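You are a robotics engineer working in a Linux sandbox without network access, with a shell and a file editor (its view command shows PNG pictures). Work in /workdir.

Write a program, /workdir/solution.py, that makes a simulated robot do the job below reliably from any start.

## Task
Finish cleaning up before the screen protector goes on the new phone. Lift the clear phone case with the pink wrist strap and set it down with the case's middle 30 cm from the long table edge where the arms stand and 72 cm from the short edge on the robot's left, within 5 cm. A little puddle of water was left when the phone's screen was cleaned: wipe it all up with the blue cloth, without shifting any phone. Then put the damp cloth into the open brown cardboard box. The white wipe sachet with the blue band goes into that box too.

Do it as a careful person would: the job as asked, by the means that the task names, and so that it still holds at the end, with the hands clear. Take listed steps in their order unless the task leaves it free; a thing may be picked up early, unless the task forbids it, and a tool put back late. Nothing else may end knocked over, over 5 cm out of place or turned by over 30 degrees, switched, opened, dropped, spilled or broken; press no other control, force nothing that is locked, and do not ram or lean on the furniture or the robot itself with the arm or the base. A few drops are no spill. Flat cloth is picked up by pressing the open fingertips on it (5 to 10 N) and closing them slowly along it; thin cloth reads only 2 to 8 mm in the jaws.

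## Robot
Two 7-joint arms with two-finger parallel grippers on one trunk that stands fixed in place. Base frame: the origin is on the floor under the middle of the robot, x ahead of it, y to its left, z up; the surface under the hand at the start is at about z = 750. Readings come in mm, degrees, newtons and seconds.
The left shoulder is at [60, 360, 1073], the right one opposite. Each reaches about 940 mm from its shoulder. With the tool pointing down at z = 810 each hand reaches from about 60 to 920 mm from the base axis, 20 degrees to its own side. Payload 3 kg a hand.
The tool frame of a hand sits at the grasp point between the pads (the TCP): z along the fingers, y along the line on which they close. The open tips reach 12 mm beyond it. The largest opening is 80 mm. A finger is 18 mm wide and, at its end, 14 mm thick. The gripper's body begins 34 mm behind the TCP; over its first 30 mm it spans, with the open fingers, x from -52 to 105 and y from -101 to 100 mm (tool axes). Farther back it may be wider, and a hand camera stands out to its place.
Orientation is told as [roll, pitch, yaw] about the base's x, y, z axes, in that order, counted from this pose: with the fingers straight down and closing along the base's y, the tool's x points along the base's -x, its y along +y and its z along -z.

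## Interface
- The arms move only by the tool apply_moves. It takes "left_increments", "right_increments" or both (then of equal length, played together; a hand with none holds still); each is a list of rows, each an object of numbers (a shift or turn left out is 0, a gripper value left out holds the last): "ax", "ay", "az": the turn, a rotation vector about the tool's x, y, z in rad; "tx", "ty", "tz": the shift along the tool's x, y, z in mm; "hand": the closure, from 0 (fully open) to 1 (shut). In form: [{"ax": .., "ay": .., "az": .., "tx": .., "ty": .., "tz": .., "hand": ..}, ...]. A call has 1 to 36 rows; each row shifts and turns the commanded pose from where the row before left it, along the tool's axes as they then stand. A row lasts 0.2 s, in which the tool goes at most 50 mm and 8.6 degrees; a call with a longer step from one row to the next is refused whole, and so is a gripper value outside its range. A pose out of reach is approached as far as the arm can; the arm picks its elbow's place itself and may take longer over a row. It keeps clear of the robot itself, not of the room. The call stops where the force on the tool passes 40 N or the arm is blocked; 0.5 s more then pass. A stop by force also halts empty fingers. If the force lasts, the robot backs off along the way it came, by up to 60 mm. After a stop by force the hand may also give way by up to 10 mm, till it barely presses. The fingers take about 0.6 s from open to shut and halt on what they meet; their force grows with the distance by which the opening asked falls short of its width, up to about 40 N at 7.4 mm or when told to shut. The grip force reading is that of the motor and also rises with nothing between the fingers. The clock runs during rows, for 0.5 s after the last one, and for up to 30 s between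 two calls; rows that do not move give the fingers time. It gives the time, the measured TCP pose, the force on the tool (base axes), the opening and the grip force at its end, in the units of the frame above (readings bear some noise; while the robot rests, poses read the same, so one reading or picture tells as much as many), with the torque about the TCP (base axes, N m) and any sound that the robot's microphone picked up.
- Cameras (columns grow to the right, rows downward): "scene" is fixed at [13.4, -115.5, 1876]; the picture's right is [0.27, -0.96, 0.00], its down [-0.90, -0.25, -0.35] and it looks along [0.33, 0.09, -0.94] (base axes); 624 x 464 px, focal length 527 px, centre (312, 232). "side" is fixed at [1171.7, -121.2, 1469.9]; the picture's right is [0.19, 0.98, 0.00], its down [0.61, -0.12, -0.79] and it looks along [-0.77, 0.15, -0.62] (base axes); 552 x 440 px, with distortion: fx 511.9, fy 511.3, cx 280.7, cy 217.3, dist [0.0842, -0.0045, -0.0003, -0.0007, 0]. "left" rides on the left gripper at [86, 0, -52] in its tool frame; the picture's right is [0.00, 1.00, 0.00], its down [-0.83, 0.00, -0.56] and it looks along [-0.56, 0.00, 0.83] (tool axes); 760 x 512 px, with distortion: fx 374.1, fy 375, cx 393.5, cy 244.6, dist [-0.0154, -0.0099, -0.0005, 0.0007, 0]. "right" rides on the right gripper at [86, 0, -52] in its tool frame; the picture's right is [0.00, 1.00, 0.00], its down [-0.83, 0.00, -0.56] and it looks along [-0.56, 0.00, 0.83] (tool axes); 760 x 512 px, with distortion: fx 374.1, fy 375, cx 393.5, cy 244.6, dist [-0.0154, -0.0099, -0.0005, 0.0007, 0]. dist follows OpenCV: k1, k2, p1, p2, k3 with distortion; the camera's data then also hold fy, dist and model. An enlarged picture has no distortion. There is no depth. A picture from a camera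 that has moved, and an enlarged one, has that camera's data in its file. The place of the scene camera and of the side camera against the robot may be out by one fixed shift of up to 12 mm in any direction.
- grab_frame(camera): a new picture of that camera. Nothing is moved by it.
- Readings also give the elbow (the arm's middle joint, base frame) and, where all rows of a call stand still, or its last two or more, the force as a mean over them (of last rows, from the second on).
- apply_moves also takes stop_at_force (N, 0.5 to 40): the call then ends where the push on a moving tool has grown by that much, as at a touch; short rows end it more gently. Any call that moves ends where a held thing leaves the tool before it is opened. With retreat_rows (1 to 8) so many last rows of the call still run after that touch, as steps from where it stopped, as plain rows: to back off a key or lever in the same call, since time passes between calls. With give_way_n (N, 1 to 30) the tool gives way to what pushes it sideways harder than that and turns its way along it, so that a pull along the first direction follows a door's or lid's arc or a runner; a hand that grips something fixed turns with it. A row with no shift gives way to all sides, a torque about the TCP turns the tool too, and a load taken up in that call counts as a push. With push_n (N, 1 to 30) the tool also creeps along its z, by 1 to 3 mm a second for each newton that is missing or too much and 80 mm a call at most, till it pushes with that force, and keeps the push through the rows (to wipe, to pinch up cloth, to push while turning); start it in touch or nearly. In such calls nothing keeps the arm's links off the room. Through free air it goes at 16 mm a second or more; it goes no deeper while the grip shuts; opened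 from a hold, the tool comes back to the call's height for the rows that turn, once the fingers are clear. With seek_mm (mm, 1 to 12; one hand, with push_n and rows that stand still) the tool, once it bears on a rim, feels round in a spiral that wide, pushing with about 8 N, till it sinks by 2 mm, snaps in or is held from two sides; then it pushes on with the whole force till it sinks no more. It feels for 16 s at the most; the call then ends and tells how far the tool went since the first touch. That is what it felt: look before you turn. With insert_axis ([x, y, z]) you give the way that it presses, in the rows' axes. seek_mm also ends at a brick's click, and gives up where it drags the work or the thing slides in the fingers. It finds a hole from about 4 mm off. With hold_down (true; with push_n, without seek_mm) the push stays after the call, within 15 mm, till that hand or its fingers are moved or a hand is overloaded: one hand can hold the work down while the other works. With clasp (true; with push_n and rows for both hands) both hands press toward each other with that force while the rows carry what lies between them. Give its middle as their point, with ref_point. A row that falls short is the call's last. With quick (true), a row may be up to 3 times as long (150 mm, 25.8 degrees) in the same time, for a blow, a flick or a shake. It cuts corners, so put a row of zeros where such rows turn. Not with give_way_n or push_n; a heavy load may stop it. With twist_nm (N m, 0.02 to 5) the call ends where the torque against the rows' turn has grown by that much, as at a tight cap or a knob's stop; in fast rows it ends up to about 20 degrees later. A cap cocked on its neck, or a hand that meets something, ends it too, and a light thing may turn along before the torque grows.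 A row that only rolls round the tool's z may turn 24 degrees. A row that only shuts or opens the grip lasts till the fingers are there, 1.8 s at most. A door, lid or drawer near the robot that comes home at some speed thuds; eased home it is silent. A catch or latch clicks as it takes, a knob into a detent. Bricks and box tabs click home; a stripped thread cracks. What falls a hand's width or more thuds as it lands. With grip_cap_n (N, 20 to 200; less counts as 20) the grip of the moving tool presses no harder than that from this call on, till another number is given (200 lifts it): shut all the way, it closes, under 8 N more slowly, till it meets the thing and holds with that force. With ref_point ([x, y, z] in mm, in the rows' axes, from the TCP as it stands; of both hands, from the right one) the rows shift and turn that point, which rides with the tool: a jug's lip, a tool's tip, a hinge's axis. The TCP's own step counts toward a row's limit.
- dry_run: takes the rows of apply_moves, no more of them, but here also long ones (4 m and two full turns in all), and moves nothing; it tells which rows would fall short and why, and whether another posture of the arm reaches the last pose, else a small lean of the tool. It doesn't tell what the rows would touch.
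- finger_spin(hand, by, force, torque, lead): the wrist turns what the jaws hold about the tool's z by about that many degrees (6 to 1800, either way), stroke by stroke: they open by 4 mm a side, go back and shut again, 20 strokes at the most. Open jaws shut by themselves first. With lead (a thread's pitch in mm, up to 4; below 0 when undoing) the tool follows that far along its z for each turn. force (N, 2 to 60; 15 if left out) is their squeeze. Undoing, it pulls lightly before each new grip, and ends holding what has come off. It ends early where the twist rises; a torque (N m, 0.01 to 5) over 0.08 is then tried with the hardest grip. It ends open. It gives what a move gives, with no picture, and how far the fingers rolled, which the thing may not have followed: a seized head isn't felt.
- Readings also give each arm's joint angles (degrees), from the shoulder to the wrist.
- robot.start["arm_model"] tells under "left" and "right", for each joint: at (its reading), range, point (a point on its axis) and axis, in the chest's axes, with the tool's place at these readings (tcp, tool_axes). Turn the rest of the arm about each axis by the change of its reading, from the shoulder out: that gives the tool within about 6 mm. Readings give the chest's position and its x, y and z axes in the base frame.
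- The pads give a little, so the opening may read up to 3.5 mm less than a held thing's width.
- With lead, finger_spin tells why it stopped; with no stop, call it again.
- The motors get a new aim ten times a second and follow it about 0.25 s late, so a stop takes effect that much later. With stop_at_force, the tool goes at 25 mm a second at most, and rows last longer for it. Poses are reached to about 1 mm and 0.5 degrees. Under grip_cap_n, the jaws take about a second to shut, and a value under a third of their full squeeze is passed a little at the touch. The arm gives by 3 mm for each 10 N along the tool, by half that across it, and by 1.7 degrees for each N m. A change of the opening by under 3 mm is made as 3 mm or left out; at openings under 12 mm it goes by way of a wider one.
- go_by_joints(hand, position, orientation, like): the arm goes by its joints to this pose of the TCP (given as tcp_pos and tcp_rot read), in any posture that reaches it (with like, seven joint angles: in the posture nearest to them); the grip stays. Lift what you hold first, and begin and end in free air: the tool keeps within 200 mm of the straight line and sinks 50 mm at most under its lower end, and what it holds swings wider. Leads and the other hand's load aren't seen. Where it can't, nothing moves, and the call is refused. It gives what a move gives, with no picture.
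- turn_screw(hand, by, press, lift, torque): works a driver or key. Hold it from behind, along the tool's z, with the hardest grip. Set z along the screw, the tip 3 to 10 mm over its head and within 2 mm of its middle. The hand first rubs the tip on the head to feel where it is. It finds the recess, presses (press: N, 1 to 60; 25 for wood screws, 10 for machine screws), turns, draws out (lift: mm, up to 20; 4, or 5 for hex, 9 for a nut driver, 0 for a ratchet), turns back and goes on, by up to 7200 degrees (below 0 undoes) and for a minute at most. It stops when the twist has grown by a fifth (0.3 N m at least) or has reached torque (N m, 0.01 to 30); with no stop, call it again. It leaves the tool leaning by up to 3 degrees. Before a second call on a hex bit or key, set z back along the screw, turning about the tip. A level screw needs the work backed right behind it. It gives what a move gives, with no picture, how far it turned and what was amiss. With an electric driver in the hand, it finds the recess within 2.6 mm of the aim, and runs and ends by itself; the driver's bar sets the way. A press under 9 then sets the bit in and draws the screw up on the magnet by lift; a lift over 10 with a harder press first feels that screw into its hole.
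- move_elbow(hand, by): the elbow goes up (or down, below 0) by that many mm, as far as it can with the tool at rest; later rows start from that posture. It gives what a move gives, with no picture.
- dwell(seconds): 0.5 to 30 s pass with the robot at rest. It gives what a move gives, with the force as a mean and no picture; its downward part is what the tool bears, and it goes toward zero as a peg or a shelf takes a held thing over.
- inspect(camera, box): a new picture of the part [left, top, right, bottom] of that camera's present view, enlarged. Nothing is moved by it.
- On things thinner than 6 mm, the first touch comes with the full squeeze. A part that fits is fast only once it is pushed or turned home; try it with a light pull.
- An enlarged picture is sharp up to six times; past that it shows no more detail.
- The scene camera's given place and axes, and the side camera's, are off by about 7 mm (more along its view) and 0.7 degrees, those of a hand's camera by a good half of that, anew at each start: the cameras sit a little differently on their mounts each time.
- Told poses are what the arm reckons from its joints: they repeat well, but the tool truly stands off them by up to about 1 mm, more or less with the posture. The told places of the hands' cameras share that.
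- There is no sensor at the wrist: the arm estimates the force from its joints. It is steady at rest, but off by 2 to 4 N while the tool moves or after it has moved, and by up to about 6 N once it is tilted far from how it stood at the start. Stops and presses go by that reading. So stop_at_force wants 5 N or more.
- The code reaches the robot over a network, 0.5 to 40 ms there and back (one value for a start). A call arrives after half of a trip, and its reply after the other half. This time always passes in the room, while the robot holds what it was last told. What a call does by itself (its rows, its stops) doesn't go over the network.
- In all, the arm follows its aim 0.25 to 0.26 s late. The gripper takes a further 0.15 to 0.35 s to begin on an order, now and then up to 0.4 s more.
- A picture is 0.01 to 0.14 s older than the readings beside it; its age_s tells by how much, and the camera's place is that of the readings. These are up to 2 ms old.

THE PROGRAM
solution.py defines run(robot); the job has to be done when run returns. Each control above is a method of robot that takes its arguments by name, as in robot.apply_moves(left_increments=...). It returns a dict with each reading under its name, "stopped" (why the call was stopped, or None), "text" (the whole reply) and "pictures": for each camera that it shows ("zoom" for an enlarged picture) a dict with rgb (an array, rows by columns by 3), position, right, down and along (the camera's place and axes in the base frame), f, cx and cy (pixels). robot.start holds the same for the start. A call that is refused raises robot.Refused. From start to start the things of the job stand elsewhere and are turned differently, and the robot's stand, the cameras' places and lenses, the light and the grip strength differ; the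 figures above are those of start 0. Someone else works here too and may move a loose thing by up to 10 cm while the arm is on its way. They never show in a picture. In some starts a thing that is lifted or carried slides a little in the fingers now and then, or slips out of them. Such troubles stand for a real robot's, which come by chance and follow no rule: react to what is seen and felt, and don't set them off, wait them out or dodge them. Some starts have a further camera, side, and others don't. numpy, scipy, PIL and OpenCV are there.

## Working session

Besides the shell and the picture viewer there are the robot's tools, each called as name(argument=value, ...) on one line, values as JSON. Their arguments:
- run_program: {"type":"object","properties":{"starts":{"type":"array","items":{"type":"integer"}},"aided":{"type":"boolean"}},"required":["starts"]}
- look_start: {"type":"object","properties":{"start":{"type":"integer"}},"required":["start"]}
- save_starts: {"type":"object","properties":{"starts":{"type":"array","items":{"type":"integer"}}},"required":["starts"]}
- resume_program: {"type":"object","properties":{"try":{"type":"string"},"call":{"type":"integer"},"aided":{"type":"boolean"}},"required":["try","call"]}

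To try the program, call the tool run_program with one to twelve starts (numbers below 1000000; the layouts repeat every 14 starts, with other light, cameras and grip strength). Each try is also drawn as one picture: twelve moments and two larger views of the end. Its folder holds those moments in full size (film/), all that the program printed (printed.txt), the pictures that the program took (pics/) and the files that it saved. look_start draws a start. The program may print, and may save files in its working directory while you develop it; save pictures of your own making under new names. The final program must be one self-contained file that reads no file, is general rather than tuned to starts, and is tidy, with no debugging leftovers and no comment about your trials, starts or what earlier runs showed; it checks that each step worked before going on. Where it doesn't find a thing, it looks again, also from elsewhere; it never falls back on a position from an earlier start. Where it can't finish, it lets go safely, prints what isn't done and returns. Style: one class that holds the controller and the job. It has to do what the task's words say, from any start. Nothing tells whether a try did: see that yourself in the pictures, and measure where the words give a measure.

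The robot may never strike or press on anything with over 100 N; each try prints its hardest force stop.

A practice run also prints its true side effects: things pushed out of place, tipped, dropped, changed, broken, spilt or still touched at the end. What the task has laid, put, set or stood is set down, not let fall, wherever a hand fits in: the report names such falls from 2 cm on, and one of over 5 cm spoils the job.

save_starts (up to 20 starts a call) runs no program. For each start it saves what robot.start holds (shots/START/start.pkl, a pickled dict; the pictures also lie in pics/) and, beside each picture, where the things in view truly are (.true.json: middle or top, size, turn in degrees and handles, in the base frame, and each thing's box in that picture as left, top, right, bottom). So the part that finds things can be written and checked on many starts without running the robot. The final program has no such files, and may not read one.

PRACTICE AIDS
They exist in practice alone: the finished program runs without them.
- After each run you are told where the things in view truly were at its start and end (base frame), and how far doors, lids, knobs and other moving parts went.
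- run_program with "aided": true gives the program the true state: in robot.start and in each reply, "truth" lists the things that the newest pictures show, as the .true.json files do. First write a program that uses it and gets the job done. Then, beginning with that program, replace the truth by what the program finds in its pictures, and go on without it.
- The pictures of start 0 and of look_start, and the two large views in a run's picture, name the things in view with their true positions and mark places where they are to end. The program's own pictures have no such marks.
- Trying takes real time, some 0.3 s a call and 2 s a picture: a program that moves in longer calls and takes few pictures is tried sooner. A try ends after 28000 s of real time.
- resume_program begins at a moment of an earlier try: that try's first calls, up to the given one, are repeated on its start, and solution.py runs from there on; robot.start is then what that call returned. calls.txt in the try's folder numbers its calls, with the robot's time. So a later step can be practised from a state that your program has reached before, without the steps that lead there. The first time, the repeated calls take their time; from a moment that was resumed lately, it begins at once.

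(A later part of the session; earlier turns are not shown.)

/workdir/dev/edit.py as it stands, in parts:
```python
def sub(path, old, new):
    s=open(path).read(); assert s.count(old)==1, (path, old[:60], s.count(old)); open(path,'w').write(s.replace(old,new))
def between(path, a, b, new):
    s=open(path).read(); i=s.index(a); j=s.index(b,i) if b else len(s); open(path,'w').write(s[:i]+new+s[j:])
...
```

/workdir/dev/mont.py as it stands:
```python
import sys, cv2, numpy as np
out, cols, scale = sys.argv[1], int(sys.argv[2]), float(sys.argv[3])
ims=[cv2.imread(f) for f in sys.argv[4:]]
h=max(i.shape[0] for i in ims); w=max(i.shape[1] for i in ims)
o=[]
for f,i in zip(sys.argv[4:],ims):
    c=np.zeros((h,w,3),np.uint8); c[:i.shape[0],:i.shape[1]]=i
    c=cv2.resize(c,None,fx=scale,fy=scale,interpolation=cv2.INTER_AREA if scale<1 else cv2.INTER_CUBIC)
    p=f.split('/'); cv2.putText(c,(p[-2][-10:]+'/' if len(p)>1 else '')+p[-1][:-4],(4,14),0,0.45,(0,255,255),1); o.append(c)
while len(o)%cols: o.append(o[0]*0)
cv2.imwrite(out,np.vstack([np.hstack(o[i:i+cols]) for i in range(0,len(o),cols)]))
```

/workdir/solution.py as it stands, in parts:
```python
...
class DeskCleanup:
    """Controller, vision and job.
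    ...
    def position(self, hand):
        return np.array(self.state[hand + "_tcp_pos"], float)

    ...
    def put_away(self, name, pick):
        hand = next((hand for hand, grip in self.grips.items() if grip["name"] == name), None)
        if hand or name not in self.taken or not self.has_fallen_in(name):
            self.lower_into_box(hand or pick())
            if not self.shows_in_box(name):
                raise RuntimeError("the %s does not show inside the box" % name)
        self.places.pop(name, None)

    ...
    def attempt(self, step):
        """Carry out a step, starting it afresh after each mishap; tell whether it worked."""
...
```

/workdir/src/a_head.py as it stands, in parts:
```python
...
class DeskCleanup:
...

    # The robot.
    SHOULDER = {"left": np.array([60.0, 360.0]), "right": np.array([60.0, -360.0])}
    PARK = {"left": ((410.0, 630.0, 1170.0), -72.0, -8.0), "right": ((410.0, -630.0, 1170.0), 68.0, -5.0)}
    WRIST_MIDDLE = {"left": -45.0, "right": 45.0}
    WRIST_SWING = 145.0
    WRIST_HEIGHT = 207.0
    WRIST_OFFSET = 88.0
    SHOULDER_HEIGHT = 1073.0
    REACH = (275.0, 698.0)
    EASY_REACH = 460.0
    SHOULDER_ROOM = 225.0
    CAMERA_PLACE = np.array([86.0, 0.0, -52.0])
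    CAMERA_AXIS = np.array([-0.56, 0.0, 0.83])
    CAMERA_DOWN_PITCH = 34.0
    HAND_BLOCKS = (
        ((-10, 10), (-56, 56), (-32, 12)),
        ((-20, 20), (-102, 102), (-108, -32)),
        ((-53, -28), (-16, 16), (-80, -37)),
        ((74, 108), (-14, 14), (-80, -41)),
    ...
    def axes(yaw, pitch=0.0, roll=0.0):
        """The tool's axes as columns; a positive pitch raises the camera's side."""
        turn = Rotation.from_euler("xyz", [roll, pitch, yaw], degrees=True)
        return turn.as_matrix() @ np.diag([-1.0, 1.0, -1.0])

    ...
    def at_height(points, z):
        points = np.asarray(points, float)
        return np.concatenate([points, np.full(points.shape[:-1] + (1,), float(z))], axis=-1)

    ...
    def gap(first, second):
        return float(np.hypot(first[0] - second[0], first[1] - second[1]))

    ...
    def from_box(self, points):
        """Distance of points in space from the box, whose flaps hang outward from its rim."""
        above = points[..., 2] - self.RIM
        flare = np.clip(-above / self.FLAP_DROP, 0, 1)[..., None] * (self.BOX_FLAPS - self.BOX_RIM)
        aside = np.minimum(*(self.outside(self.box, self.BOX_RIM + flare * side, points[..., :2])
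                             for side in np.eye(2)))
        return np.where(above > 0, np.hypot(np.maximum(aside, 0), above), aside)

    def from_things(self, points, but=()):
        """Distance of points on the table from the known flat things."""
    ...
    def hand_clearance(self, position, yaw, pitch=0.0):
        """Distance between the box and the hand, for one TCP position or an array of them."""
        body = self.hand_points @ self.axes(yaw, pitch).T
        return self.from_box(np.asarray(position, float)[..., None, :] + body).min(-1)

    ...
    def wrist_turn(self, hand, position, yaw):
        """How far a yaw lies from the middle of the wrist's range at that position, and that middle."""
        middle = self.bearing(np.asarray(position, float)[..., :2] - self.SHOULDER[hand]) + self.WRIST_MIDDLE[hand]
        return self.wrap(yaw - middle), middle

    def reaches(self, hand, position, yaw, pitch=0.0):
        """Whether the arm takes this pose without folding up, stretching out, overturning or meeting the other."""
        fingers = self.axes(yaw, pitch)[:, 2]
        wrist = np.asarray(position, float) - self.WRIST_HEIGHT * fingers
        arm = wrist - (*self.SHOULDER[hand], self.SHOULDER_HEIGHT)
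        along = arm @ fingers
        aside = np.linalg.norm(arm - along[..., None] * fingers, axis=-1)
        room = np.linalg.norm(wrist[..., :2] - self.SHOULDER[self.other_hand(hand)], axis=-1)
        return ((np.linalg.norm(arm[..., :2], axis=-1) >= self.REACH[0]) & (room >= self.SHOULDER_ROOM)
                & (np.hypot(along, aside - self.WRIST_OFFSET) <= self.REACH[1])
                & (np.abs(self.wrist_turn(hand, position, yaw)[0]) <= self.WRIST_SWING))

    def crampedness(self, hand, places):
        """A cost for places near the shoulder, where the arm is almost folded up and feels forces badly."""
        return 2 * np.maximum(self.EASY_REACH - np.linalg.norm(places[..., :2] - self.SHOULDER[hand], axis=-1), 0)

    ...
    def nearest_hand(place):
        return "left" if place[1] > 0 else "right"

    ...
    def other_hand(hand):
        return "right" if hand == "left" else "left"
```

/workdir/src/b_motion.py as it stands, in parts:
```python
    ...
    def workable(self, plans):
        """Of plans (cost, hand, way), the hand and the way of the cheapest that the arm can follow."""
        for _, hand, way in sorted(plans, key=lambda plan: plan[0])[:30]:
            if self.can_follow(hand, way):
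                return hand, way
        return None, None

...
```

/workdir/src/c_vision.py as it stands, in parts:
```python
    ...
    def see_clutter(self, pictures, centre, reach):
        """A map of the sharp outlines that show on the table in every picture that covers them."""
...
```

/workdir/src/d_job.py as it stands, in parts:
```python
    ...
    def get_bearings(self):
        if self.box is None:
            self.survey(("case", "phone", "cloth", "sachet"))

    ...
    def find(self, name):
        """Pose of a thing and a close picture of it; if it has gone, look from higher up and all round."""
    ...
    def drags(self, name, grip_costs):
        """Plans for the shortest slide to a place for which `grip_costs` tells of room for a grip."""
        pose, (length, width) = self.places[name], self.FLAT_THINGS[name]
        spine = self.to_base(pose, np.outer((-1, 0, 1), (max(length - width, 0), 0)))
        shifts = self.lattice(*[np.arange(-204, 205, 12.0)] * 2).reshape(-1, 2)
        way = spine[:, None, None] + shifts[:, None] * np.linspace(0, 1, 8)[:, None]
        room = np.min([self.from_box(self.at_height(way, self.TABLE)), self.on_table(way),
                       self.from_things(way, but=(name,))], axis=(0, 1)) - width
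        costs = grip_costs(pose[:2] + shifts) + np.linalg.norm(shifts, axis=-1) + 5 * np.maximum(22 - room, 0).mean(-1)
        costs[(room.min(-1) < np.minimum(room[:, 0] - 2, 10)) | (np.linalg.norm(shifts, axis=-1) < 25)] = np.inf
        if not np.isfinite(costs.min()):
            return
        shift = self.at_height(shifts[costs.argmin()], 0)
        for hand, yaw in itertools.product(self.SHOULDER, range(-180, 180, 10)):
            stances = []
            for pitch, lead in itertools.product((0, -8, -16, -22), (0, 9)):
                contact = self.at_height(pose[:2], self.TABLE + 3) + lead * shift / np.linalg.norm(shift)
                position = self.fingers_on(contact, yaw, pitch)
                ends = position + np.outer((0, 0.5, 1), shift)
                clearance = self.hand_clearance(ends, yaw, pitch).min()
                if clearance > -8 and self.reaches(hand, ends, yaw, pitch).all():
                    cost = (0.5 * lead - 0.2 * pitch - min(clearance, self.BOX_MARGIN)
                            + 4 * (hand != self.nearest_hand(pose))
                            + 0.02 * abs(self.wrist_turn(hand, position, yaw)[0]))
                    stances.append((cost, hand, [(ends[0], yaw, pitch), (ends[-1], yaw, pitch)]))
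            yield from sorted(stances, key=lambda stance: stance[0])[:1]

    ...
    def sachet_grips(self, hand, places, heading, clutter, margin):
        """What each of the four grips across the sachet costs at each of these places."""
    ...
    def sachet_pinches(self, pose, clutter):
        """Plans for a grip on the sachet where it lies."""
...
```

View /workdir/view/m1.png

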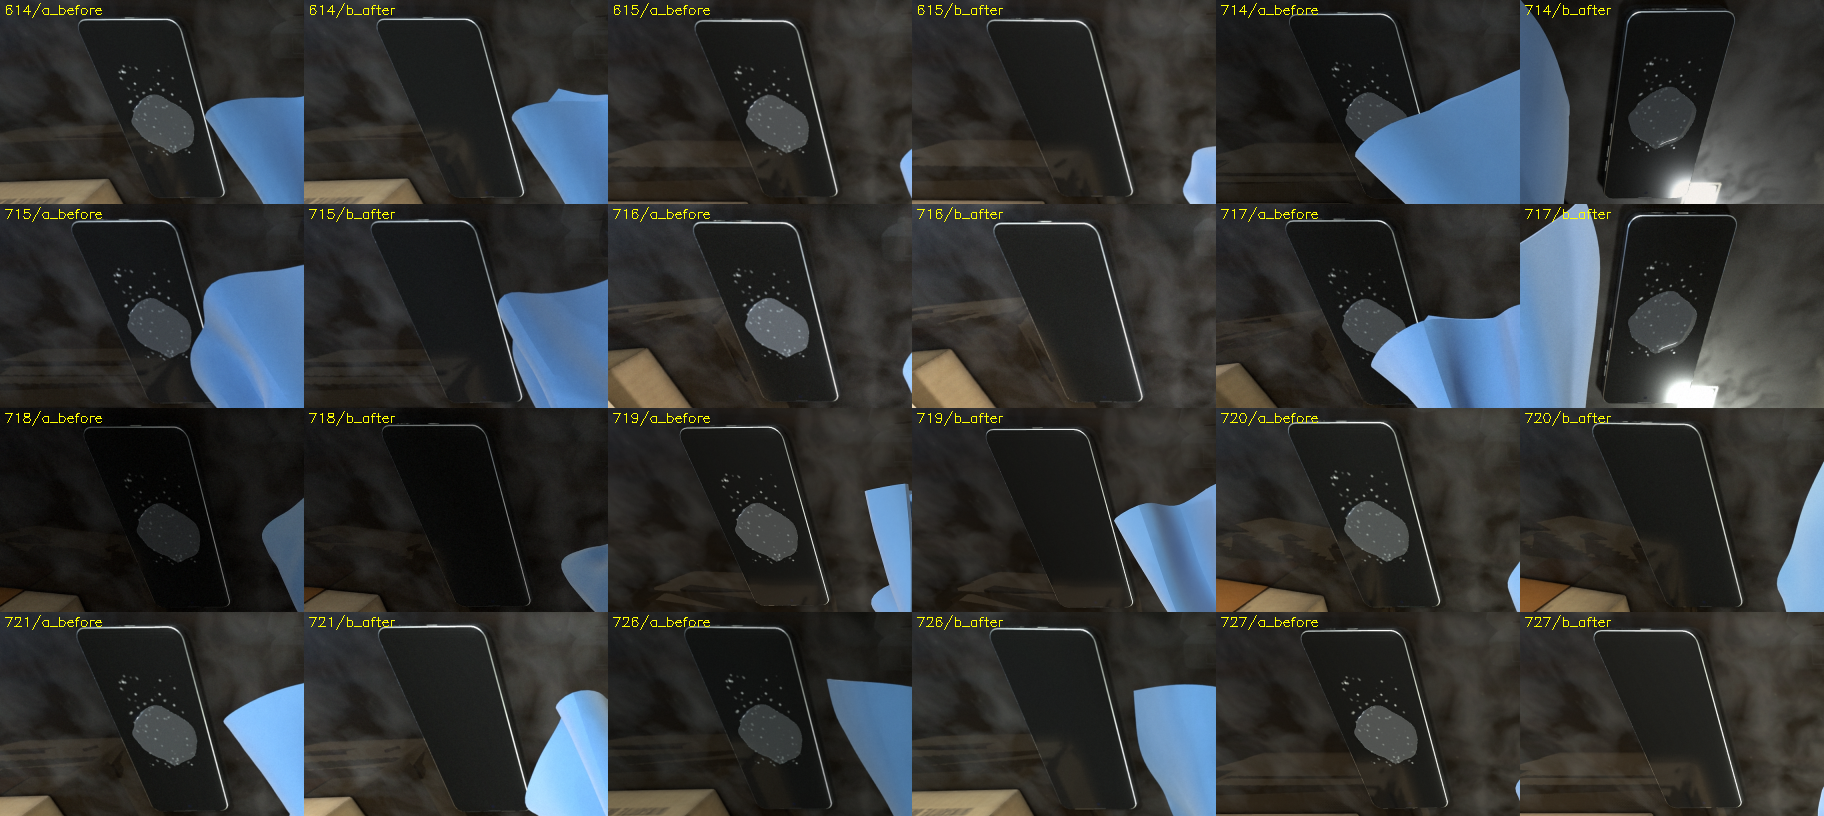

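View /workdir/runs/053_start718/film.png

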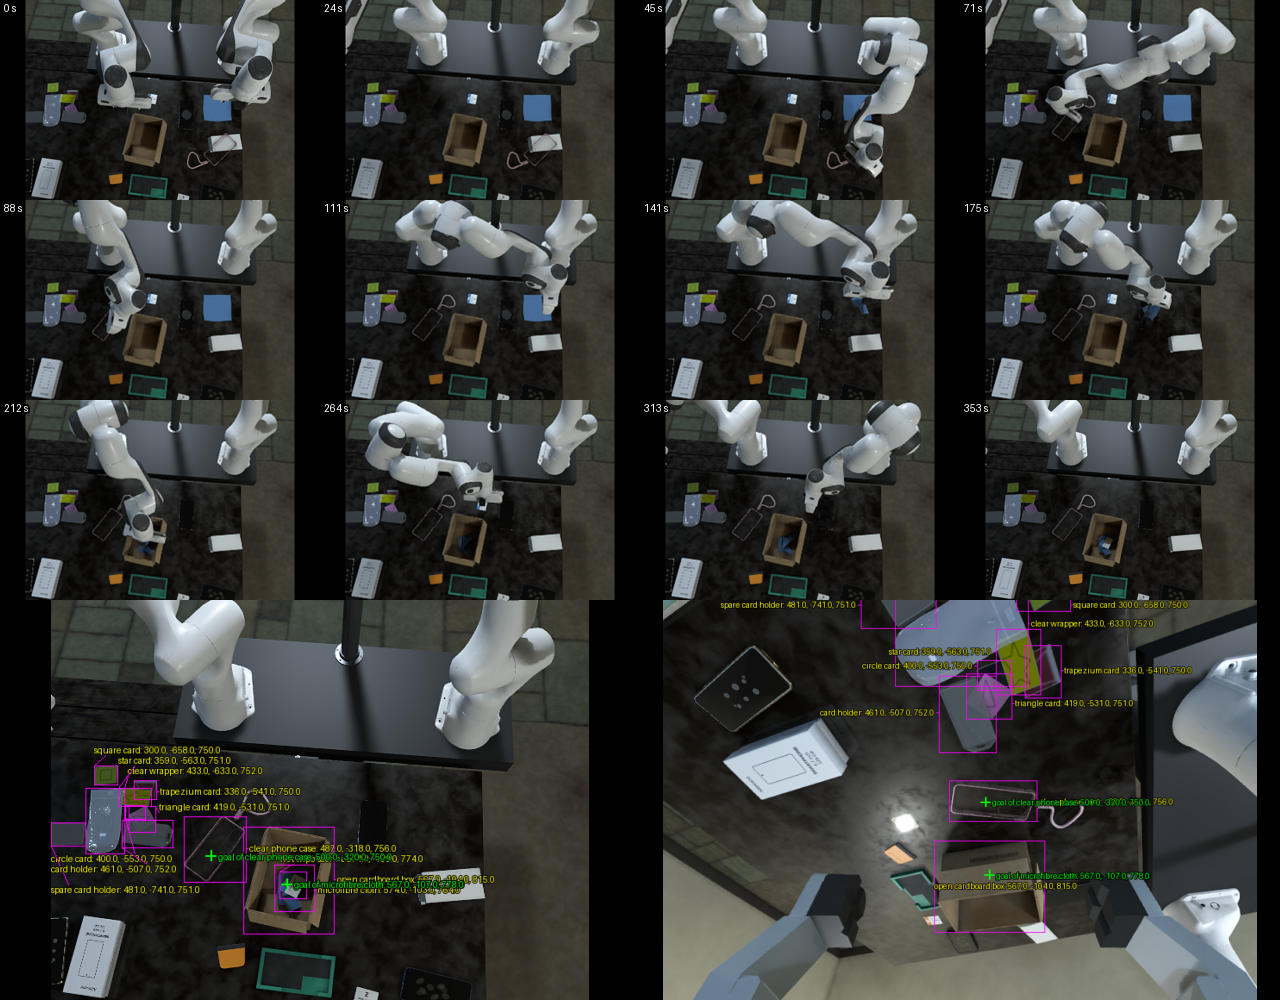

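```bash
cd /workdir && P=runs/053_start718/pics; python3 dev/mont.py view/m1.png 4 0.6 $(ls runs/053_start714/pics/*_zoom.png | tail -n 2) $(ls runs/053_start717/pics/*_zoom.png | tail -n 1) $P/121_right.png $P/123_right.png $P/130_left.png $P/139_right.png $P/145_right.png $P/154_left.png $P/162_right.png $P/171_left.png $P/176_left.png; sed -n 98,118p runs/053_start718/calls.txt | tr '\n' ';'
```

```text
98 219.9 s grab_frame;99 221.0 s apply_moves;100 224.4 s apply_moves;101 224.5 s dry_run;102 229.0 s apply_moves;103 230.8 s apply_moves;104 230.9 s grab_frame;105 232.2 s apply_moves;106 233.4 s dwell;107 234.7 s apply_moves;108 236.5 s apply_moves;109 237.6 s apply_moves;110 241.7 s apply_moves;111 245.2 s apply_moves;112 245.2 s grab_frame;113 247.9 s dry_run;114 250.1 s apply_moves;115 250.8 s apply_moves;116 252.5 s apply_moves;117 252.6 s grab_frame;118 254.4 s apply_moves;
```

View /workdir/view/m1.png

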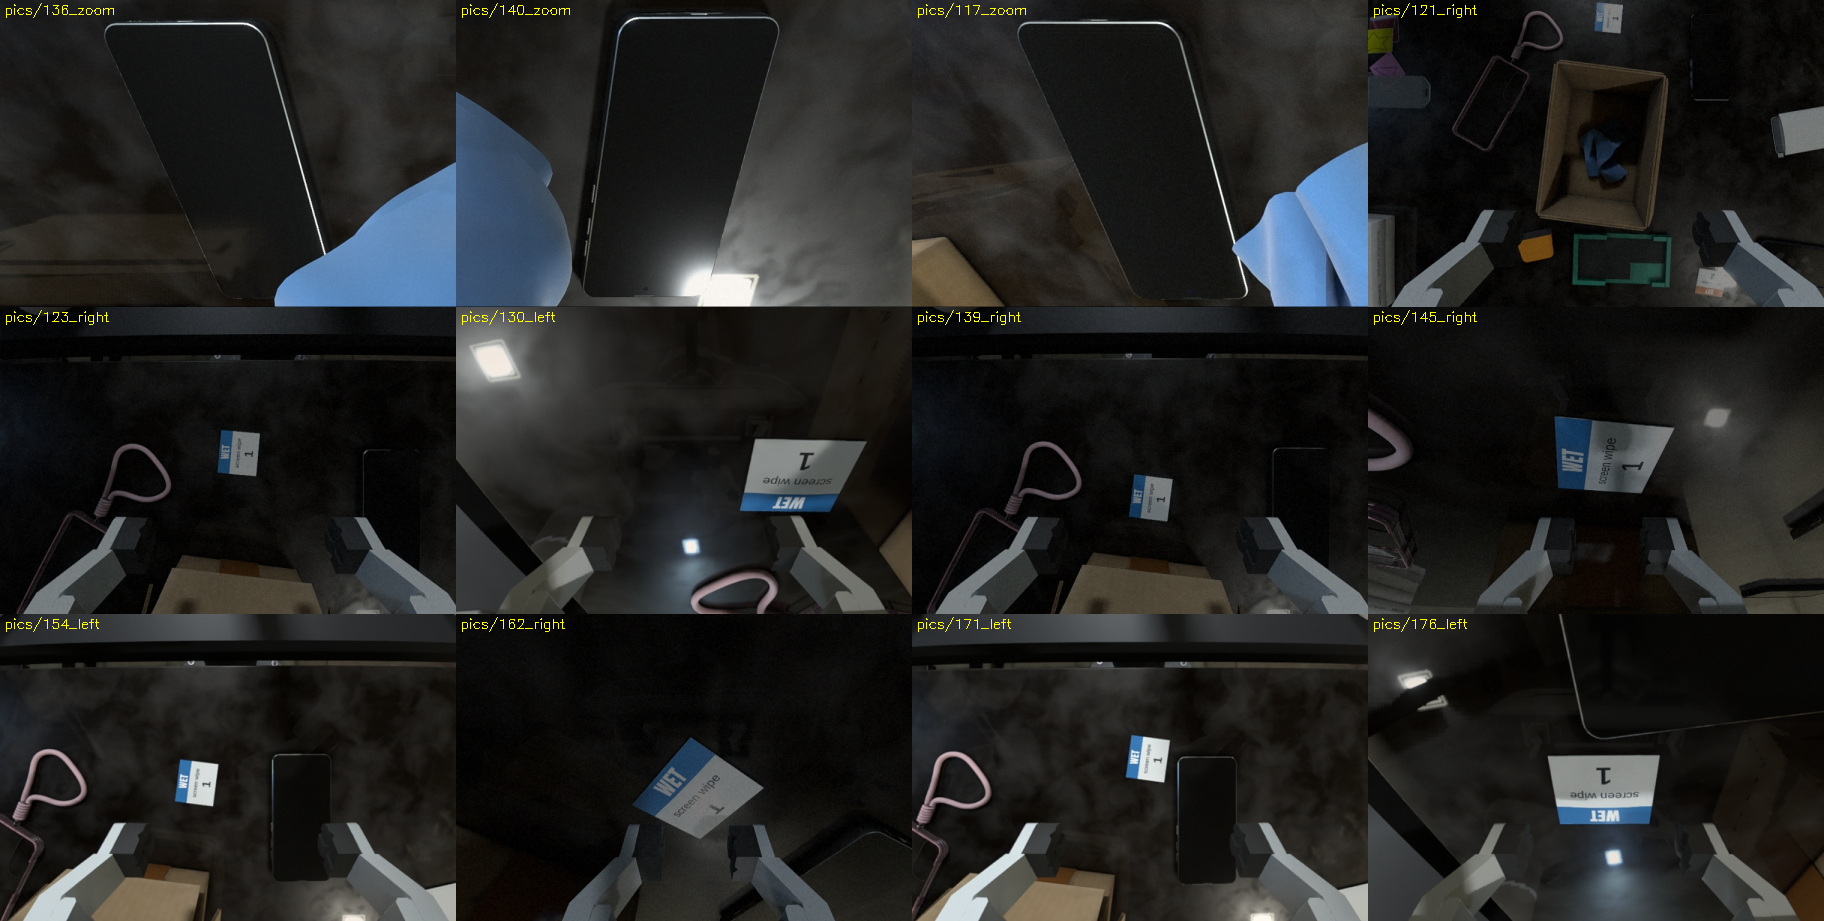

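```bash
cd /workdir && cp solution.py dev/solution_053.py && cat > dev/t40.py <<'E'


def run(robot):
    c = DeskCleanup(robot)
    play = DeskCleanup.play
    def logged(self, hand, rows, **o):
        r = play(self, hand, rows, **o)
        if self.position(hand)[2] < 790 or r:
            print('%.1f' % self.state['clock'], hand, len(rows), o, np.round(self.position(hand), 1), np.round(self.state[hand + '_tcp_rot'], 1), 'F', self.state[hand + '_contact_force'], 'J', np.round(self.state[hand + '_joint angles']).astype(int).tolist(), (r or '')[:80])
        return r
    DeskCleanup.play = logged
    drag = DeskCleanup.drag
    def d(self, name, g):
        a = self.places[name].copy(); drag(self, name, g); print('drag', np.round(a), '->', np.round(self.places[name]))
    DeskCleanup.drag = d
    print(c.attempt(lambda: c.put_away("sachet", c.pick_sachet)))
E
cat dev/solution_053.py dev/t40.py > solution.py; grep -n "stop:" runs/051_start543/trace.txt; grep -n -B6 -A8 "stop:.*force" runs/051_start543/trace.txt | cut -c1-220 | head -40
```

```text
44:296 stop: row 26 (right hand): the force on the tool passed its limit 0.3 [-2.3, 1.8, 1.7] 766.9
38-272 shows_in_box(cloth) -> True
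39-276 find(sachet) -> ([464.4, -164.8, 214.5],pic)
40-276 workable None
41-276 workable ('right', '([469.4, -163.0, 767.0],20,-16)', '([397.4, -43.0, 767.0],20,-16)')
42-284 hover(right,sachet) -> [463.4, -164.8, 214.5]
43-290 touch_down -> 766.8 F[-1.2, 0.1, -0.2] z766.8
44:296 stop: row 26 (right hand): the force on the tool passed its limit 0.3 [-2.3, 1.8, 1.7] 766.9
45-297 drag(sachet) -> None
46-301 find(sachet) -> ([423.4, -90.8, 214.5],pic)
47-301 workable None
48-301 workable ('right', '([423.4, -90.8, 765.0],40,0)', '([399.4, -42.8, 765.0],40,0)')
49-308 hover(right,sachet) -> [423.4, -90.8, 214.5]
50-313 touch_down -> 765.2 F[-3.2, 2.7, 0.3] z765.2
51-318 drag(sachet) -> None
52-322 find(sachet) -> ([402.4, -43.8, 213.0],pic)
```

resume_program(try="053_start718", call=112)

```text
start 718: the program ran to its end; ended at 360 s after 53 calls; force stops 0; side effects: none; picture: runs/054_start718/film.png
truly, at the start (base frame, mm): clear phone case middle [572.0, 284.0, 758.0], turned -133.0 degrees; clear middle patch top [500.0, -320.0, 750.0], turned -90.0 degrees; wet wipe sachet middle [322.0, -94.0, 751.0], turned 175.0 degrees; open cardboard box middle [567.0, -104.0, 815.0], turned -7.0 degrees; microfibre cloth middle [344.0, 268.0, 751.0], its own corners [[262.0, 338.0, 751.0], [274.0, 191.0, 751.0], [421.0, 199.0, 751.0], [409.0, 346.0, 751.0]], 100% lying open
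truly, at the end (base frame, mm): clear phone case middle [487.0, -318.0, 756.0], turned 60.0 degrees; clear middle patch top [500.0, -320.0, 750.0], turned -90.0 degrees; wet wipe sachet middle [572.0, -103.0, 775.0], turned 160.0 degrees; open cardboard box middle [567.0, -104.0, 815.0], turned -7.0 degrees; microfibre cloth middle [574.0, -103.0, 764.0], its own corners [[627.0, -81.0, 757.0], [518.0, -81.0, 762.0], [535.0, -83.0, 761.0], [616.0, -118.0, 757.0]], 35% lying open; fitting tray middle [785.0, -70.0, 756.0], turned -2.0 degrees; felt squeegee middle [759.0, -235.0, 753.0], turned -78.0 degrees; strap ring middle [408.0, -277.0, 756.0], turned to 29.6 degrees (shut -55.0, open 105.0); strap collar middle [390.0, -268.0, 756.0], turned to 0.0 degrees (shut -95.0, open 95.0); wrist strap middle [352.0, -227.0, 754.0]; new phone middle [400.0, 100.0, 755.0], turned -90.0 degrees
truly, parts that move: new phone volume up key slides from 0 (shut) to 1 (open) mm: -0 at the start, -0 to -0 on the way, -0 at the end; new phone volume down key slides from 0 (shut) to 1 (open) mm: -0 at the start, -0 to -0 on the way, -0 at the end; new phone power key slides from 0 (shut) to 1 (open) mm: -0 at the start, -0 to -0 on the way, -0 at the end; strap collar turns from -95 (shut) to 95 (open) degrees: -0.8 at the start, -5.9 to 95 on the way, 0 at the end; strap ring turns from -55 (shut) to 105 (open) degrees: 29.6 at the start, 29.6 to 29.6 on the way, 29.6 at the end
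298.1 right 4 {} [388.4 -90.8 773.9] [ -0.1 -16.    9.9] F [1.7, 1.6, 0.4] J [9, 24, 21, 144, -97, 13, 113] 
302.4 right 24 {'stop_at_force': 5} [388.9 -90.8 767.1] [ -0.1 -16.    9.9] F [1.2, 0.0, 0.1] J [9, 25, 20, 143, -99, 13, 114] stopped in row 19 (right hand): the force on the tool changed by as much as was 
309.3 right 32 {} [323.4  26.3 766.8] [ -0.1 -16.1   9.9] F [2.9, -3.0, 8.3] J [20, 30, 30, 138, -85, 23, 117] 
drag [384. -92. 263.] -> [324.  16. 263.]
327.5 left 6 {} [321.7  18.5 788.4] [  0.   -0.2 -97.3] F [-1.8, -1.8, 3.4] J [-16, 38, 58, 143, -68, 34, 2] 
329.2 left 4 {} [322.3  17.6 768.5] [ -0.2   0.3 -96.8] F [-2.1, -0.9, 4.0] J [-12, 40, 54, 141, -71, 34, 4] 
333.2 left 23 {'stop_at_force': 5} [322.8  17.4 762.2] [  0.    0.2 -96.8] F [-1.9, -0.8, 3.5] J [-11, 41, 52, 141, -72, 33, 5] stopped in row 17 (left hand): the force on the tool changed by as much as was a
335.0 left 3 {'grip_cap_n': 20} [322.8  17.3 762.4] [ -0.1   0.2 -96.9] F [-1.1, -0.7, 2.3] J [-11, 41, 52, 141, -72, 33, 5] 
337.1 left 8 {'ref_point': [-9, 0, 12.0]} [321.9   9.5 768.5] [ -0.1  32.1 -97.2] F [-0.3, 3.6, 8.8] J [10, 44, 49, 125, -56, 71, 2] 
338.4 left 4 {} [322.    9.9 781.8] [  0.2  32.2 -97. ] F [-0.9, -0.9, 1.0] J [9, 42, 51, 126, -54, 71, 2] 
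True
```

```bash
cd /workdir && cat > solution.py <<'E'
def run(robot):
    print(robot.start["text"][:1500])
    print(robot.start["stopped"])
    print([(j["at"], j["range"]) for j in robot.start["arm_model"]["right"]["joints"]] if "arm_model" in robot.start and "joints" in robot.start["arm_model"]["right"] else list(robot.start))
E
```

```text
(no output)
```

resume_program(try="053_start718", call=120)

```text
start 718: the program ran to its end; ended at 263 s after 0 calls; force stops 1, the hardest at 40 N; side effects: wet wipe is still touched; picture: runs/055_start718/film.png
truly, at the start (base frame, mm): clear phone case middle [572.0, 284.0, 758.0], turned -133.0 degrees; clear middle patch top [500.0, -320.0, 750.0], turned -90.0 degrees; wet wipe sachet middle [322.0, -94.0, 751.0], turned 175.0 degrees; open cardboard box middle [567.0, -104.0, 815.0], turned -7.0 degrees; microfibre cloth middle [344.0, 268.0, 751.0], its own corners [[262.0, 338.0, 751.0], [274.0, 191.0, 751.0], [421.0, 199.0, 751.0], [409.0, 346.0, 751.0]], 100% lying open
truly, at the end (base frame, mm): clear phone case middle [487.0, -318.0, 756.0], turned 60.0 degrees; clear middle patch top [500.0, -320.0, 750.0], turned -90.0 degrees; wet wipe sachet middle [355.0, -36.0, 751.0], turned 172.0 degrees; open cardboard box middle [567.0, -104.0, 815.0], turned -7.0 degrees; microfibre cloth middle [573.0, -101.0, 770.0], its own corners [[623.0, -72.0, 757.0], [520.0, -80.0, 759.0], [536.0, -83.0, 761.0], [616.0, -118.0, 757.0]], 35% lying open; new phone power key middle [412.0, 62.0, 756.0], slid to -0.0 (shut 0.0, open 1.0); new phone volume down key middle [433.0, 62.0, 756.0], slid to -0.0 (shut 0.0, open 1.0); new phone volume up key middle [448.0, 62.0, 756.0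], slid to -0.0 (shut 0.0, open 1.0); new phone middle [400.0, 100.0, 755.0], turned -90.0 degrees; wrist strap middle [352.0, -227.0, 754.0]; strap collar middle [390.0, -268.0, 756.0], turned to 0.0 degrees (shut -95.0, open 95.0); backing film middle [540.0, 305.0, 752.0], turned -170.0 degrees; screen protector middle [536.0, 304.0, 752.0], turned -170.0 degrees; paper sleeve middle [533.0, 319.0, 753.0]; fitting tray middle [785.0, -70.0, 756.0], turned -2.0 degrees; felt squeegee middle [759.0, -235.0, 753.0], turned -78.0 degrees
truly, parts that move: strap collar turns from -95 (shut) to 95 (open) degrees: 0 at the start, 0 to 0 on the way, 0 at the end; strap ring turns from -55 (shut) to 105 (open) degrees: 29.6 at the start, 29.6 to 29.6 on the way, 29.6 at the end; new phone power key slides from 0 (shut) to 1 (open) mm: -0 at the start, -0 to -0 on the way, -0 at the end; new phone volume down key slides from 0 (shut) to 1 (open) mm: -0 at the start, -0 to -0 on the way, -0 at the end; new phone volume up key slides from 0 (shut) to 1 (open) mm: -0 at the start, -0 to -0 on the way, -0 at the end
clock: 262.8
left_tcp_pos: [408.0, 630.2, 1172.3]
left_tcp_rot: [0.0, -7.6, -71.9]
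left_contact_force: [-2.1, -1.6, 0.8]
left_ft_torque: [0.18, -0.32, -0.06]
left_opening: 80.0
left_grip_force: 0.1
left_joint angles: [-25.6, -20.5, -13.1, 124.5, 2.7, 78.2, -110.3]
left_elbow: [20.1, 361.0, 1397.1]
right_tcp_pos: [357.7, -32.5, 767.0]
right_tcp_rot: [-0.2, -15.8, 0.1]
right_contact_force: [1.4, -0.8, 1.1]
right_ft_torque: [-0.05, 0.02, -0.05]
right_opening: 0.6
right_grip_force: 0.0
right_joint angles: [-25.2, 53.9, 64.6, 142.2, -102.1, 53.5, 118.0]
right_elbow: [341.9, -410.2, 1231.2]
right joints allow a turn about the tool's z of: [0.0, -330.0]
chest position: [0.1, -0.2, 1073.1]
chest axes: [[1.0, 0.0, 0.0], [0.0, 1.0, 0.0], [0.0, 0.0, 1.0]]
stops so far: 1, the hardest at 40 N
stopped in row 21 (right hand): the force on the tool passed its limit at 40 N (the readings are from after the stop); the commanded pose is now the measured one
stopped in row 21 (right hand): the force on the tool passed its limit at 40 N (the readings are from after the stop); the commanded pose is now the measured one
['stopped', 'text', 'clock', 'left_tcp_pos', 'left_tcp_rot', 'left_contact_force', 'left_ft_torque', 'left_opening', 'left_grip_force', 'left_joint angles', 'left_elbow', 'right_tcp_pos', 'right_tcp_rot', 'right_contact_force', 'right_ft_torque', 'right_opening', 'right_grip_force', 'right_joint angles', 'right_elbow', "right joints allow a turn about the tool's z of", 'chest position', 'chest axes', 'stops so far', 'stopped in row 21 (right hand)', 'pictures', 'arm_model']
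```

```bash
cd /workdir && cp dev/solution_053.py solution.py && python3 - <<'E'
exec(open('dev/edit.py').read())
sub(A,'''    SHOULDER_HEIGHT = 1073.0
''','''    SHOULDER_HEIGHT = 1073.0
    UPPER_ARM = 327.0
    FOREARM = 393.0
''')
src=[p for p in (A,B,C,D) if 'def reaches' in open(p).read()][0]
between(src,'    def reaches(self','    def crampedness','''    def arm_span(self, hand, position, yaw, pitch):
        """The wrist's place, and how far the arm stretches from the shoulder along the fingers and across them."""
        fingers = self.axes(yaw, pitch)[:, 2]
        wrist = np.asarray(position, float) - self.WRIST_HEIGHT * fingers
        arm = wrist - (*self.SHOULDER[hand], self.SHOULDER_HEIGHT)
        along = arm @ fingers
        return wrist[..., :2], along, np.linalg.norm(arm - along[..., None] * fingers, axis=-1) - self.WRIST_OFFSET

    def reaches(self, hand, position, yaw, pitch=0.0):
        """Whether the arm takes this pose without folding up, stretching out, overturning or meeting the other."""
        wrist, along, across = self.arm_span(hand, position, yaw, pitch)
        own, other = (np.linalg.norm(wrist - self.SHOULDER[side], axis=-1) for side in (hand, self.other_hand(hand)))
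        return ((own >= self.REACH[0]) & (other >= self.SHOULDER_ROOM) & (np.hypot(along, across) <= self.REACH[1])
                & (np.abs(self.wrist_turn(hand, position, yaw)[0]) <= self.WRIST_SWING))

    def wrist_bend(self, hand, position, yaw, pitch):
        """The angle between the forearm and the fingers; near zero the joints swing fast and the hand lurches."""
        _, along, across = self.arm_span(hand, position, yaw, pitch)
        span = np.hypot(along, across)
        cosine = (span ** 2 + self.FOREARM ** 2 - self.UPPER_ARM ** 2) / (2 * span * self.FOREARM)
        return np.degrees(np.arctan2(across, along) - np.arccos(np.clip(cosine, -1, 1)))

''')
sub(D,'''                            + 4 * (hand != self.nearest_hand(pose))
                            + 0.02 * abs(self.wrist_turn(hand, position, yaw)[0]))''','''                            + 0.5 * max(20 - self.wrist_bend(hand, ends, yaw, pitch).min(), 0)
                            + 2 * (hand != self.nearest_hand(pose))
                            + 0.02 * abs(self.wrist_turn(hand, position, yaw)[0]))''')
E
cat build.sh; cat dev/edit.py; ./build.sh; diff dev/solution_053.py solution.py; awk 'length>120' solution.py
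```

```text
#!/bin/sh
cd /workdir
if [ "$1" = trace ]; then cat src/[a-z]_*.py dev/trace.py > solution.py; else cat src/[a-z]_*.py > solution.py; fi
python3 -m py_compile solution.py && wc -l solution.py
def sub(path, old, new):
    s=open(path).read(); assert s.count(old)==1, (path, old[:60], s.count(old)); open(path,'w').write(s.replace(old,new))
def between(path, a, b, new):
    s=open(path).read(); i=s.index(a); j=s.index(b,i) if b else len(s); open(path,'w').write(s[:i]+new+s[j:])
A,B,C,D=('/workdir/src/%s.py'%n for n in ('a_head','b_motion','c_vision','d_job'))
1482 solution.py
37a38,39
>     UPPER_ARM = 327.0
>     FOREARM = 393.0
192,193c194,195
<     def reaches(self, hand, position, yaw, pitch=0.0):
<         """Whether the arm takes this pose without folding up, stretching out, overturning or meeting the other."""
---
>     def arm_span(self, hand, position, yaw, pitch):
>         """The wrist's place, and how far the arm stretches from the shoulder along the fingers and across them."""
198,201c200,206
<         aside = np.linalg.norm(arm - along[..., None] * fingers, axis=-1)
<         room = np.linalg.norm(wrist[..., :2] - self.SHOULDER[self.other_hand(hand)], axis=-1)
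<         return ((np.linalg.norm(arm[..., :2], axis=-1) >= self.REACH[0]) & (room >= self.SHOULDER_ROOM)
<                 & (np.hypot(along, aside - self.WRIST_OFFSET) <= self.REACH[1])
---
>         return wrist[..., :2], along, np.linalg.norm(arm - along[..., None] * fingers, axis=-1) - self.WRIST_OFFSET
> 
>     def reaches(self, hand, position, yaw, pitch=0.0):
>         """Whether the arm takes this pose without folding up, stretching out, overturning or meeting the other."""
>         wrist, along, across = self.arm_span(hand, position, yaw, pitch)
>         own, other = (np.linalg.norm(wrist - self.SHOULDER[side], axis=-1) for side in (hand, self.other_hand(hand)))
>         return ((own >= self.REACH[0]) & (other >= self.SHOULDER_ROOM) & (np.hypot(along, across) <= self.REACH[1])
203a209,215
>     def wrist_bend(self, hand, position, yaw, pitch):
>         """The angle between the forearm and the fingers; near zero the joints swing fast and the hand lurches."""
>         _, along, across = self.arm_span(hand, position, yaw, pitch)
>         span = np.hypot(along, across)
>         cosine = (span ** 2 + self.FOREARM ** 2 - self.UPPER_ARM ** 2) / (2 * span * self.FOREARM)
>         return np.degrees(np.arctan2(across, along) - np.arccos(np.clip(cosine, -1, 1)))
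> 
1005c1017,1018
<                             + 4 * (hand != self.nearest_hand(pose))
---
>                             + 0.5 * max(20 - self.wrist_bend(hand, ends, yaw, pitch).min(), 0)
>                             + 2 * (hand != self.nearest_hand(pose))
```

```bash
cd /workdir && grep -h "hover_over_box" runs/051_start543/trace.txt | tail -1; cat > dev/t41.py <<'E'
import sys, glob, re, importlib.util, numpy as np
def mod(p):
    s=importlib.util.spec_from_file_location(p[-7:-3],p); m=importlib.util.module_from_spec(s); s.loader.exec_module(m); return m.DeskCleanup
Old,New=mod('dev/solution_053.py'),mod('solution.py')
class R: start={'left_joint angles':[0]*7,'right_joint angles':[0]*7}
n=New(R)
# all slides in the traced runs: least bend, and whether a force stop came
num=r'[-\d.]+'
rows=[]
for f in sorted(glob.glob('runs/0[345]*/trace.txt')):
    L=open(f).read().split('\n'); last=None; stop=False
    for l in L:
        m=re.search(r"workable \('(\w+)', '\((\[.*?\]),(%s),(%s)\)', '\((\[.*?\]),"%(num,num),l)
        if m: last=m; stop=False
        if 'passed its limit' in l: stop=True
        if re.search(r'^\d+ drag',l) and last:
            a,b=np.array(eval(last[2])),np.array(eval(last[5]))
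            rows.append((round(float(n.wrist_bend(last[1],np.linspace(a,b,3),float(last[3]),float(last[4])).min())),stop,f[5:17],last[1],float(last[4]))); last=None
print(len(rows)); print([r for r in sorted(rows) if r[0]<16 or r[1]]); print([r[0] for r in sorted(rows)])
print('718:', n.wrist_bend('right',np.array([[388,-91,767],[357.7,-32.5,767]]),0,-16))
def setup(C,table,box,sachet,case):
    c=C(R); c.table=np.array([*table,0.]); c.box=np.array(box,float)
    c.places={'sachet':np.array(sachet,float),'phone':np.array([table[0]+200,table[1]-300,0.]),'case':np.array(case,float)}
    return c
clutter={'mask':np.zeros((10,10),bool),'origin':np.zeros(2)}
def best(c):
    pose=c.places['sachet']
    if list(c.sachet_pinches(pose,clutter)): return None
    g=lambda places: np.min([c.sachet_grips(h,places,pose[2],clutter,c.BOX_MARGIN+14) for h in c.SHOULDER],axis=(0,1))
    p=sorted(c.drags('sachet',g),key=lambda p:p[0])
    if not p: return 'none'
    _,h,w=p[0]; ends=np.linspace(w[0][0],w[1][0],3)
    return h,w[0][1],w[0][2],round(float(c.hand_clearance(ends,w[0][1],w[0][2]).min())),round(float(n.wrist_bend(h,ends,w[0][1],w[0][2]).min()))
cases={'718':((200,400),(567,-104,-7),(384,-92,263),(487,-318,150)),'613':((250,350),(623,-120,-90),(465,-164,214),(555,-380,120)),
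'611':((200,350),(573,-120,-90),(431,-66,82),(506,-376,160)),'614':((250,350),(595,-132,-88),(376,-163,-67),(555,-369,20))}
rng=np.random.default_rng(0)
for k,v in list(cases.items()):
    for i in range(5):
        while True:
            s=np.array(v[2])+rng.uniform(-1,1,3)*(90,120,180); c=setup(New,v[0],v[1],s,v[3])
            if 30<c.from_box(np.array([*s[:2],750.]))<70 and c.from_things(s[:2],('sachet',))>35: break
        cases[k+'.%d'%i]=(v[0],v[1],np.round(s),v[3])
for k,v in cases.items(): print(k,v[2],best(setup(Old,*v)),best(setup(New,*v)))
E
time python3 dev/t41.py
```

```text
374 hover_over_box -> None [620.0, -120.0, 90.5]
4
[(-1, True, '051_start543', 'right', -16.0), (2, False, '051_start513', 'right', -22.0), (11, False, '049_start520', 'right', 0.0)]
[-1, 2, 11, 24]
718: [2.93128334 8.00583938]
718 (384, -92, 263) ('right', 10, -16, 14, 0) ('right', -10, 0, 12, 21)
613 (465, -164, 214) ('right', 20, -16, 18, -1) ('right', 0, 0, 11, 24)
611 (431, -66, 82) ('right', 0, -22, 12, 2) ('right', -30, -22, 13, 18)
614 (376, -163, -67) None None
718.0 [403. -37. 279.] ('right', -10, -22, 12, 9) ('right', -30, -22, 10, 21)
718.1 [ 405. -120.  442.] ('right', -10, -22, 6, 0) ('left', 20, -22, -2, 17)
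718.2 [ 401. -131.  224.] ('right', -10, -22, 8, -1) ('left', 30, -22, 2, 23)
718.3 [ 367. -164.  116.] ('right', 20, 0, 14, 15) ('right', 20, 0, 14, 15)
718.4 [ 398. -140.  325.] ('right', -10, -22, 12, -10) ('left', -10, -22, 12, 20)
613.0 [ 465. -157.  317.] ('right', 20, -16, 18, -1) ('right', 0, 0, 11, 24)
613.1 [ 472. -178.  369.] ('right', 0, -16, 13, 2) ('left', 20, -22, 18, 23)
613.2 [ 476. -222.  121.] ('right', 50, -16, 13, -8) ('left', -10, -22, 15, 29)
613.3 [482. -80.  86.] ('right', 0, -22, 11, 3) ('right', -20, -22, 16, 13)
613.4 [ 492. -218.  287.] ('right', 10, -22, 2, -10) ('left', 10, -22, 2, 19)
611.0 [ 445. -139.   91.] ('right', 0, -22, 7, -12) ('left', 0, -22, 7, 24)
611.1 [ 435. -165.  255.] ('right', 0, -22, 17, -16) ('left', -10, -22, 15, 21)
611.2 [ 444. -184.  180.] ('right', -10, -22, 6, -12) ('left', 0, -22, 8, 29)
611.3 [445. -41. 248.] ('right', 0, -22, 7, 4) ('right', -40, -22, 6, 27)
611.4 [424. -64. 186.] ('right', 10, -22, 17, -3) ('right', -30, -22, 12, 18)
614.0 [ 436. -191. -130.] ('right', 0, 0, 13, 15) ('right', 0, 0, 13, 15)
614.1 [465. -96. -72.] ('right', 0, -22, 5, 0) ('left', 10, -22, 4, 15)
614.2 [ 438. -181.  106.] ('right', 20, -16, 18, -14) ('left', 0, 0, 11, 42)
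614.3 [ 461. -162.   24.] ('right', 0, -22, 9, -6) ('left', 20, -22, 7, 22)
614.4 [ 450. -169.   64.] ('right', 10, -22, 15, -19) ('left', -10, -22, 14, 22)
real	1m48.512s
user	1m36.735s
sys	0m11.812s
```

```bash
cd /workdir && python3 - <<'E'
exec(open('dev/edit.py').read())
sub(D,"0.5 * lead - 0.2 * pitch - min(clearance, self.BOX_MARGIN)\n","0.5 * lead - 0.2 * pitch + 0.1 * max(self.BOX_MARGIN - clearance, 0) ** 2\n")
s=open(C).read(); open(C,'w').write(s.rstrip('\n')+'\n' if open(D).read().startswith('\n') else s.rstrip('\n')+'\n\n')
E
./build.sh; python3 - <<'E'
import re
s=open('/workdir/solution.py').read()
print([s[m.end():m.end()+40] for m in re.finditer(r'\n\n\n',s)])
E
cat > dev/t42.py <<'E'


def run(robot):
    c = DeskCleanup(robot)
    play = DeskCleanup.play
    def logged(self, hand, rows, **o):
        r = play(self, hand, rows, **o)
        if r and 'as much as' not in r: print('STOP', r[:70], np.round(self.state[hand + '_joint angles']).astype(int).tolist())
        elif len(rows) > 8 and not o and self.position(hand)[2] < 775:
            print('   ', hand, np.round(self.state[hand + '_tcp_rot'][1:]), 'F', self.state[hand + '_contact_force'], 'J', np.round(self.state[hand + '_joint angles']).astype(int).tolist())
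        return r
    DeskCleanup.play = logged
    c.get_bearings()
    rng = np.random.default_rng(int(c.box[0]))
    def cycle():
        pose, picture = c.find("sachet")
        clutter = c.see_clutter([picture], pose, (200, 200))
        ring = c.box[:2] + rng.uniform(-230, 230, (4000, 2))
        d = c.from_box(c.at_height(ring, 750))
        ok = (d > 42) & (d < 56) & (c.from_things(ring, ('sachet',)) > 45) & (np.linalg.norm(ring - pose[:2], axis=-1) < 150) & (ring[:, 0] < c.box[0] - 90) & (np.linalg.norm(ring - pose[:2], axis=-1) > 35)
        aim = ring[ok][0]
        c.drag('sachet', lambda places: 20 * np.linalg.norm(places - aim, axis=-1))
        for _ in range(3):
            want = c.places['sachet'].copy()
            pose, picture = c.find('sachet')
            print('at', np.round(pose), 'off', round(c.gap(pose, want)))
            clutter = c.see_clutter([picture], pose, (200, 200))
            if c.workable(c.sachet_pinches(pose, clutter))[0]:
                print('free'); return
            c.drag("sachet", lambda places: np.min([c.sachet_grips(h, places, pose[2], clutter, c.BOX_MARGIN + 14) for h in c.SHOULDER], axis=(0, 1)))
    for i in range(5):
        c.attempt(cycle)
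    print(c.attempt(lambda: c.put_away("sachet", c.pick_sachet)))
E
cp solution.py dev/clean_now.py; cat dev/clean_now.py dev/t42.py > solution.py
```

```text
1481 solution.py
['class DeskCleanup:\n    """Controller, vi', 'def run(robot):\n    DeskCleanup(robot).r']
```

resume_program(try="053_start718", call=112)

```text
start 718: the program ran to its end; ended at 660 s after 195 calls; force stops 0; side effects: none; picture: runs/056_start718/film.png
truly, at the start (base frame, mm): clear phone case middle [572.0, 284.0, 758.0], turned -133.0 degrees; clear middle patch top [500.0, -320.0, 750.0], turned -90.0 degrees; wet wipe sachet middle [322.0, -94.0, 751.0], turned 175.0 degrees; open cardboard box middle [567.0, -104.0, 815.0], turned -7.0 degrees; microfibre cloth middle [344.0, 268.0, 751.0], its own corners [[262.0, 338.0, 751.0], [274.0, 191.0, 751.0], [421.0, 199.0, 751.0], [409.0, 346.0, 751.0]], 100% lying open
truly, at the end (base frame, mm): clear phone case middle [487.0, -318.0, 756.0], turned 60.0 degrees; clear middle patch top [500.0, -320.0, 750.0], turned -90.0 degrees; wet wipe sachet middle [570.0, -100.0, 774.0], turned 162.0 degrees; open cardboard box middle [567.0, -104.0, 815.0], turned -7.0 degrees; microfibre cloth middle [573.0, -102.0, 764.0], its own corners [[626.0, -80.0, 757.0], [518.0, -81.0, 762.0], [535.0, -83.0, 761.0], [616.0, -118.0, 757.0]], 35% lying open; fitting tray middle [785.0, -70.0, 756.0], turned -2.0 degrees; felt squeegee middle [759.0, -235.0, 753.0], turned -78.0 degrees; strap ring middle [408.0, -277.0, 756.0], turned to 29.6 degrees (shut -55.0, open 105.0); strap collar middle [390.0, -268.0, 756.0], turned to 0.0 degrees (shut -95.0, open 95.0); wrist strap middle [352.0, -227.0, 754.0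]; new phone middle [400.0, 100.0, 755.0], turned -90.0 degrees
truly, parts that move: strap collar turns from -95 (shut) to 95 (open) degrees: 0 at the start, 0 to 0 on the way, 0 at the end; strap ring turns from -55 (shut) to 105 (open) degrees: 29.6 at the start, 29.6 to 29.6 on the way, 29.6 at the end; new phone volume down key slides from 0 (shut) to 1 (open) mm: -0 at the start, -0 to -0 on the way, -0 at the end; new phone power key slides from 0 (shut) to 1 (open) mm: -0 at the start, -0 to -0 on the way, -0 at the end; new phone volume up key slides from 0 (shut) to 1 (open) mm: -0 at the start, -0 to -0 on the way, -0 at the end
    left [-22.  -0.] F [-4.3, -3.3, 10.7] J [-63, -60, 126, 126, 77, 23, 8]
at [409. -57. 262.] off 2
    right [-22. -30.] F [5.3, -3.6, 16.7] J [107, 34, -41, 142, 0, 15, 101]
at [322.  17. 262.] off 4
free
    right [-22. -30.] F [-3.7, -1.0, 12.7] J [89, 38, -37, 132, 0, 15, 89]
at [423.  19. 262.] off 5
    right [-22. -30.] F [4.7, 3.3, 12.5] J [111, 32, -45, 152, 3, 8, 97]
at [311. -28. 264.] off 4
free
    left [-22.  30.] F [-4.1, 3.4, 16.8] J [-61, -72, 118, 108, 57, 46, 63]
at [ 401. -143.  264.] off 9
    left [-22.  30.] F [1.9, -4.4, 9.0] J [-45, -53, 124, 147, 68, 24, 50]
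at [316.  29. 263.] off 4
free
    right [-16. -30.] F [-2.1, 3.2, 11.3] J [79, 27, -34, 150, -8, 4, 86]
at [394. -79. 262.] off 6
    right [-22. -30.] F [2.7, -3.9, 14.7] J [107, 34, -41, 142, 0, 16, 100]
at [324.  17. 260.] off 2
free
    left [-22.  10.] F [-6.4, 2.3, 16.5] J [-76, -48, 138, 126, 33, 15, 51]
at [401. -82. 260.] off 6
    right [-22. -30.] F [3.9, -4.3, 15.8] J [108, 35, -40, 139, 1, 18, 101]
at [313.  31. 258.] off 6
free
True
```

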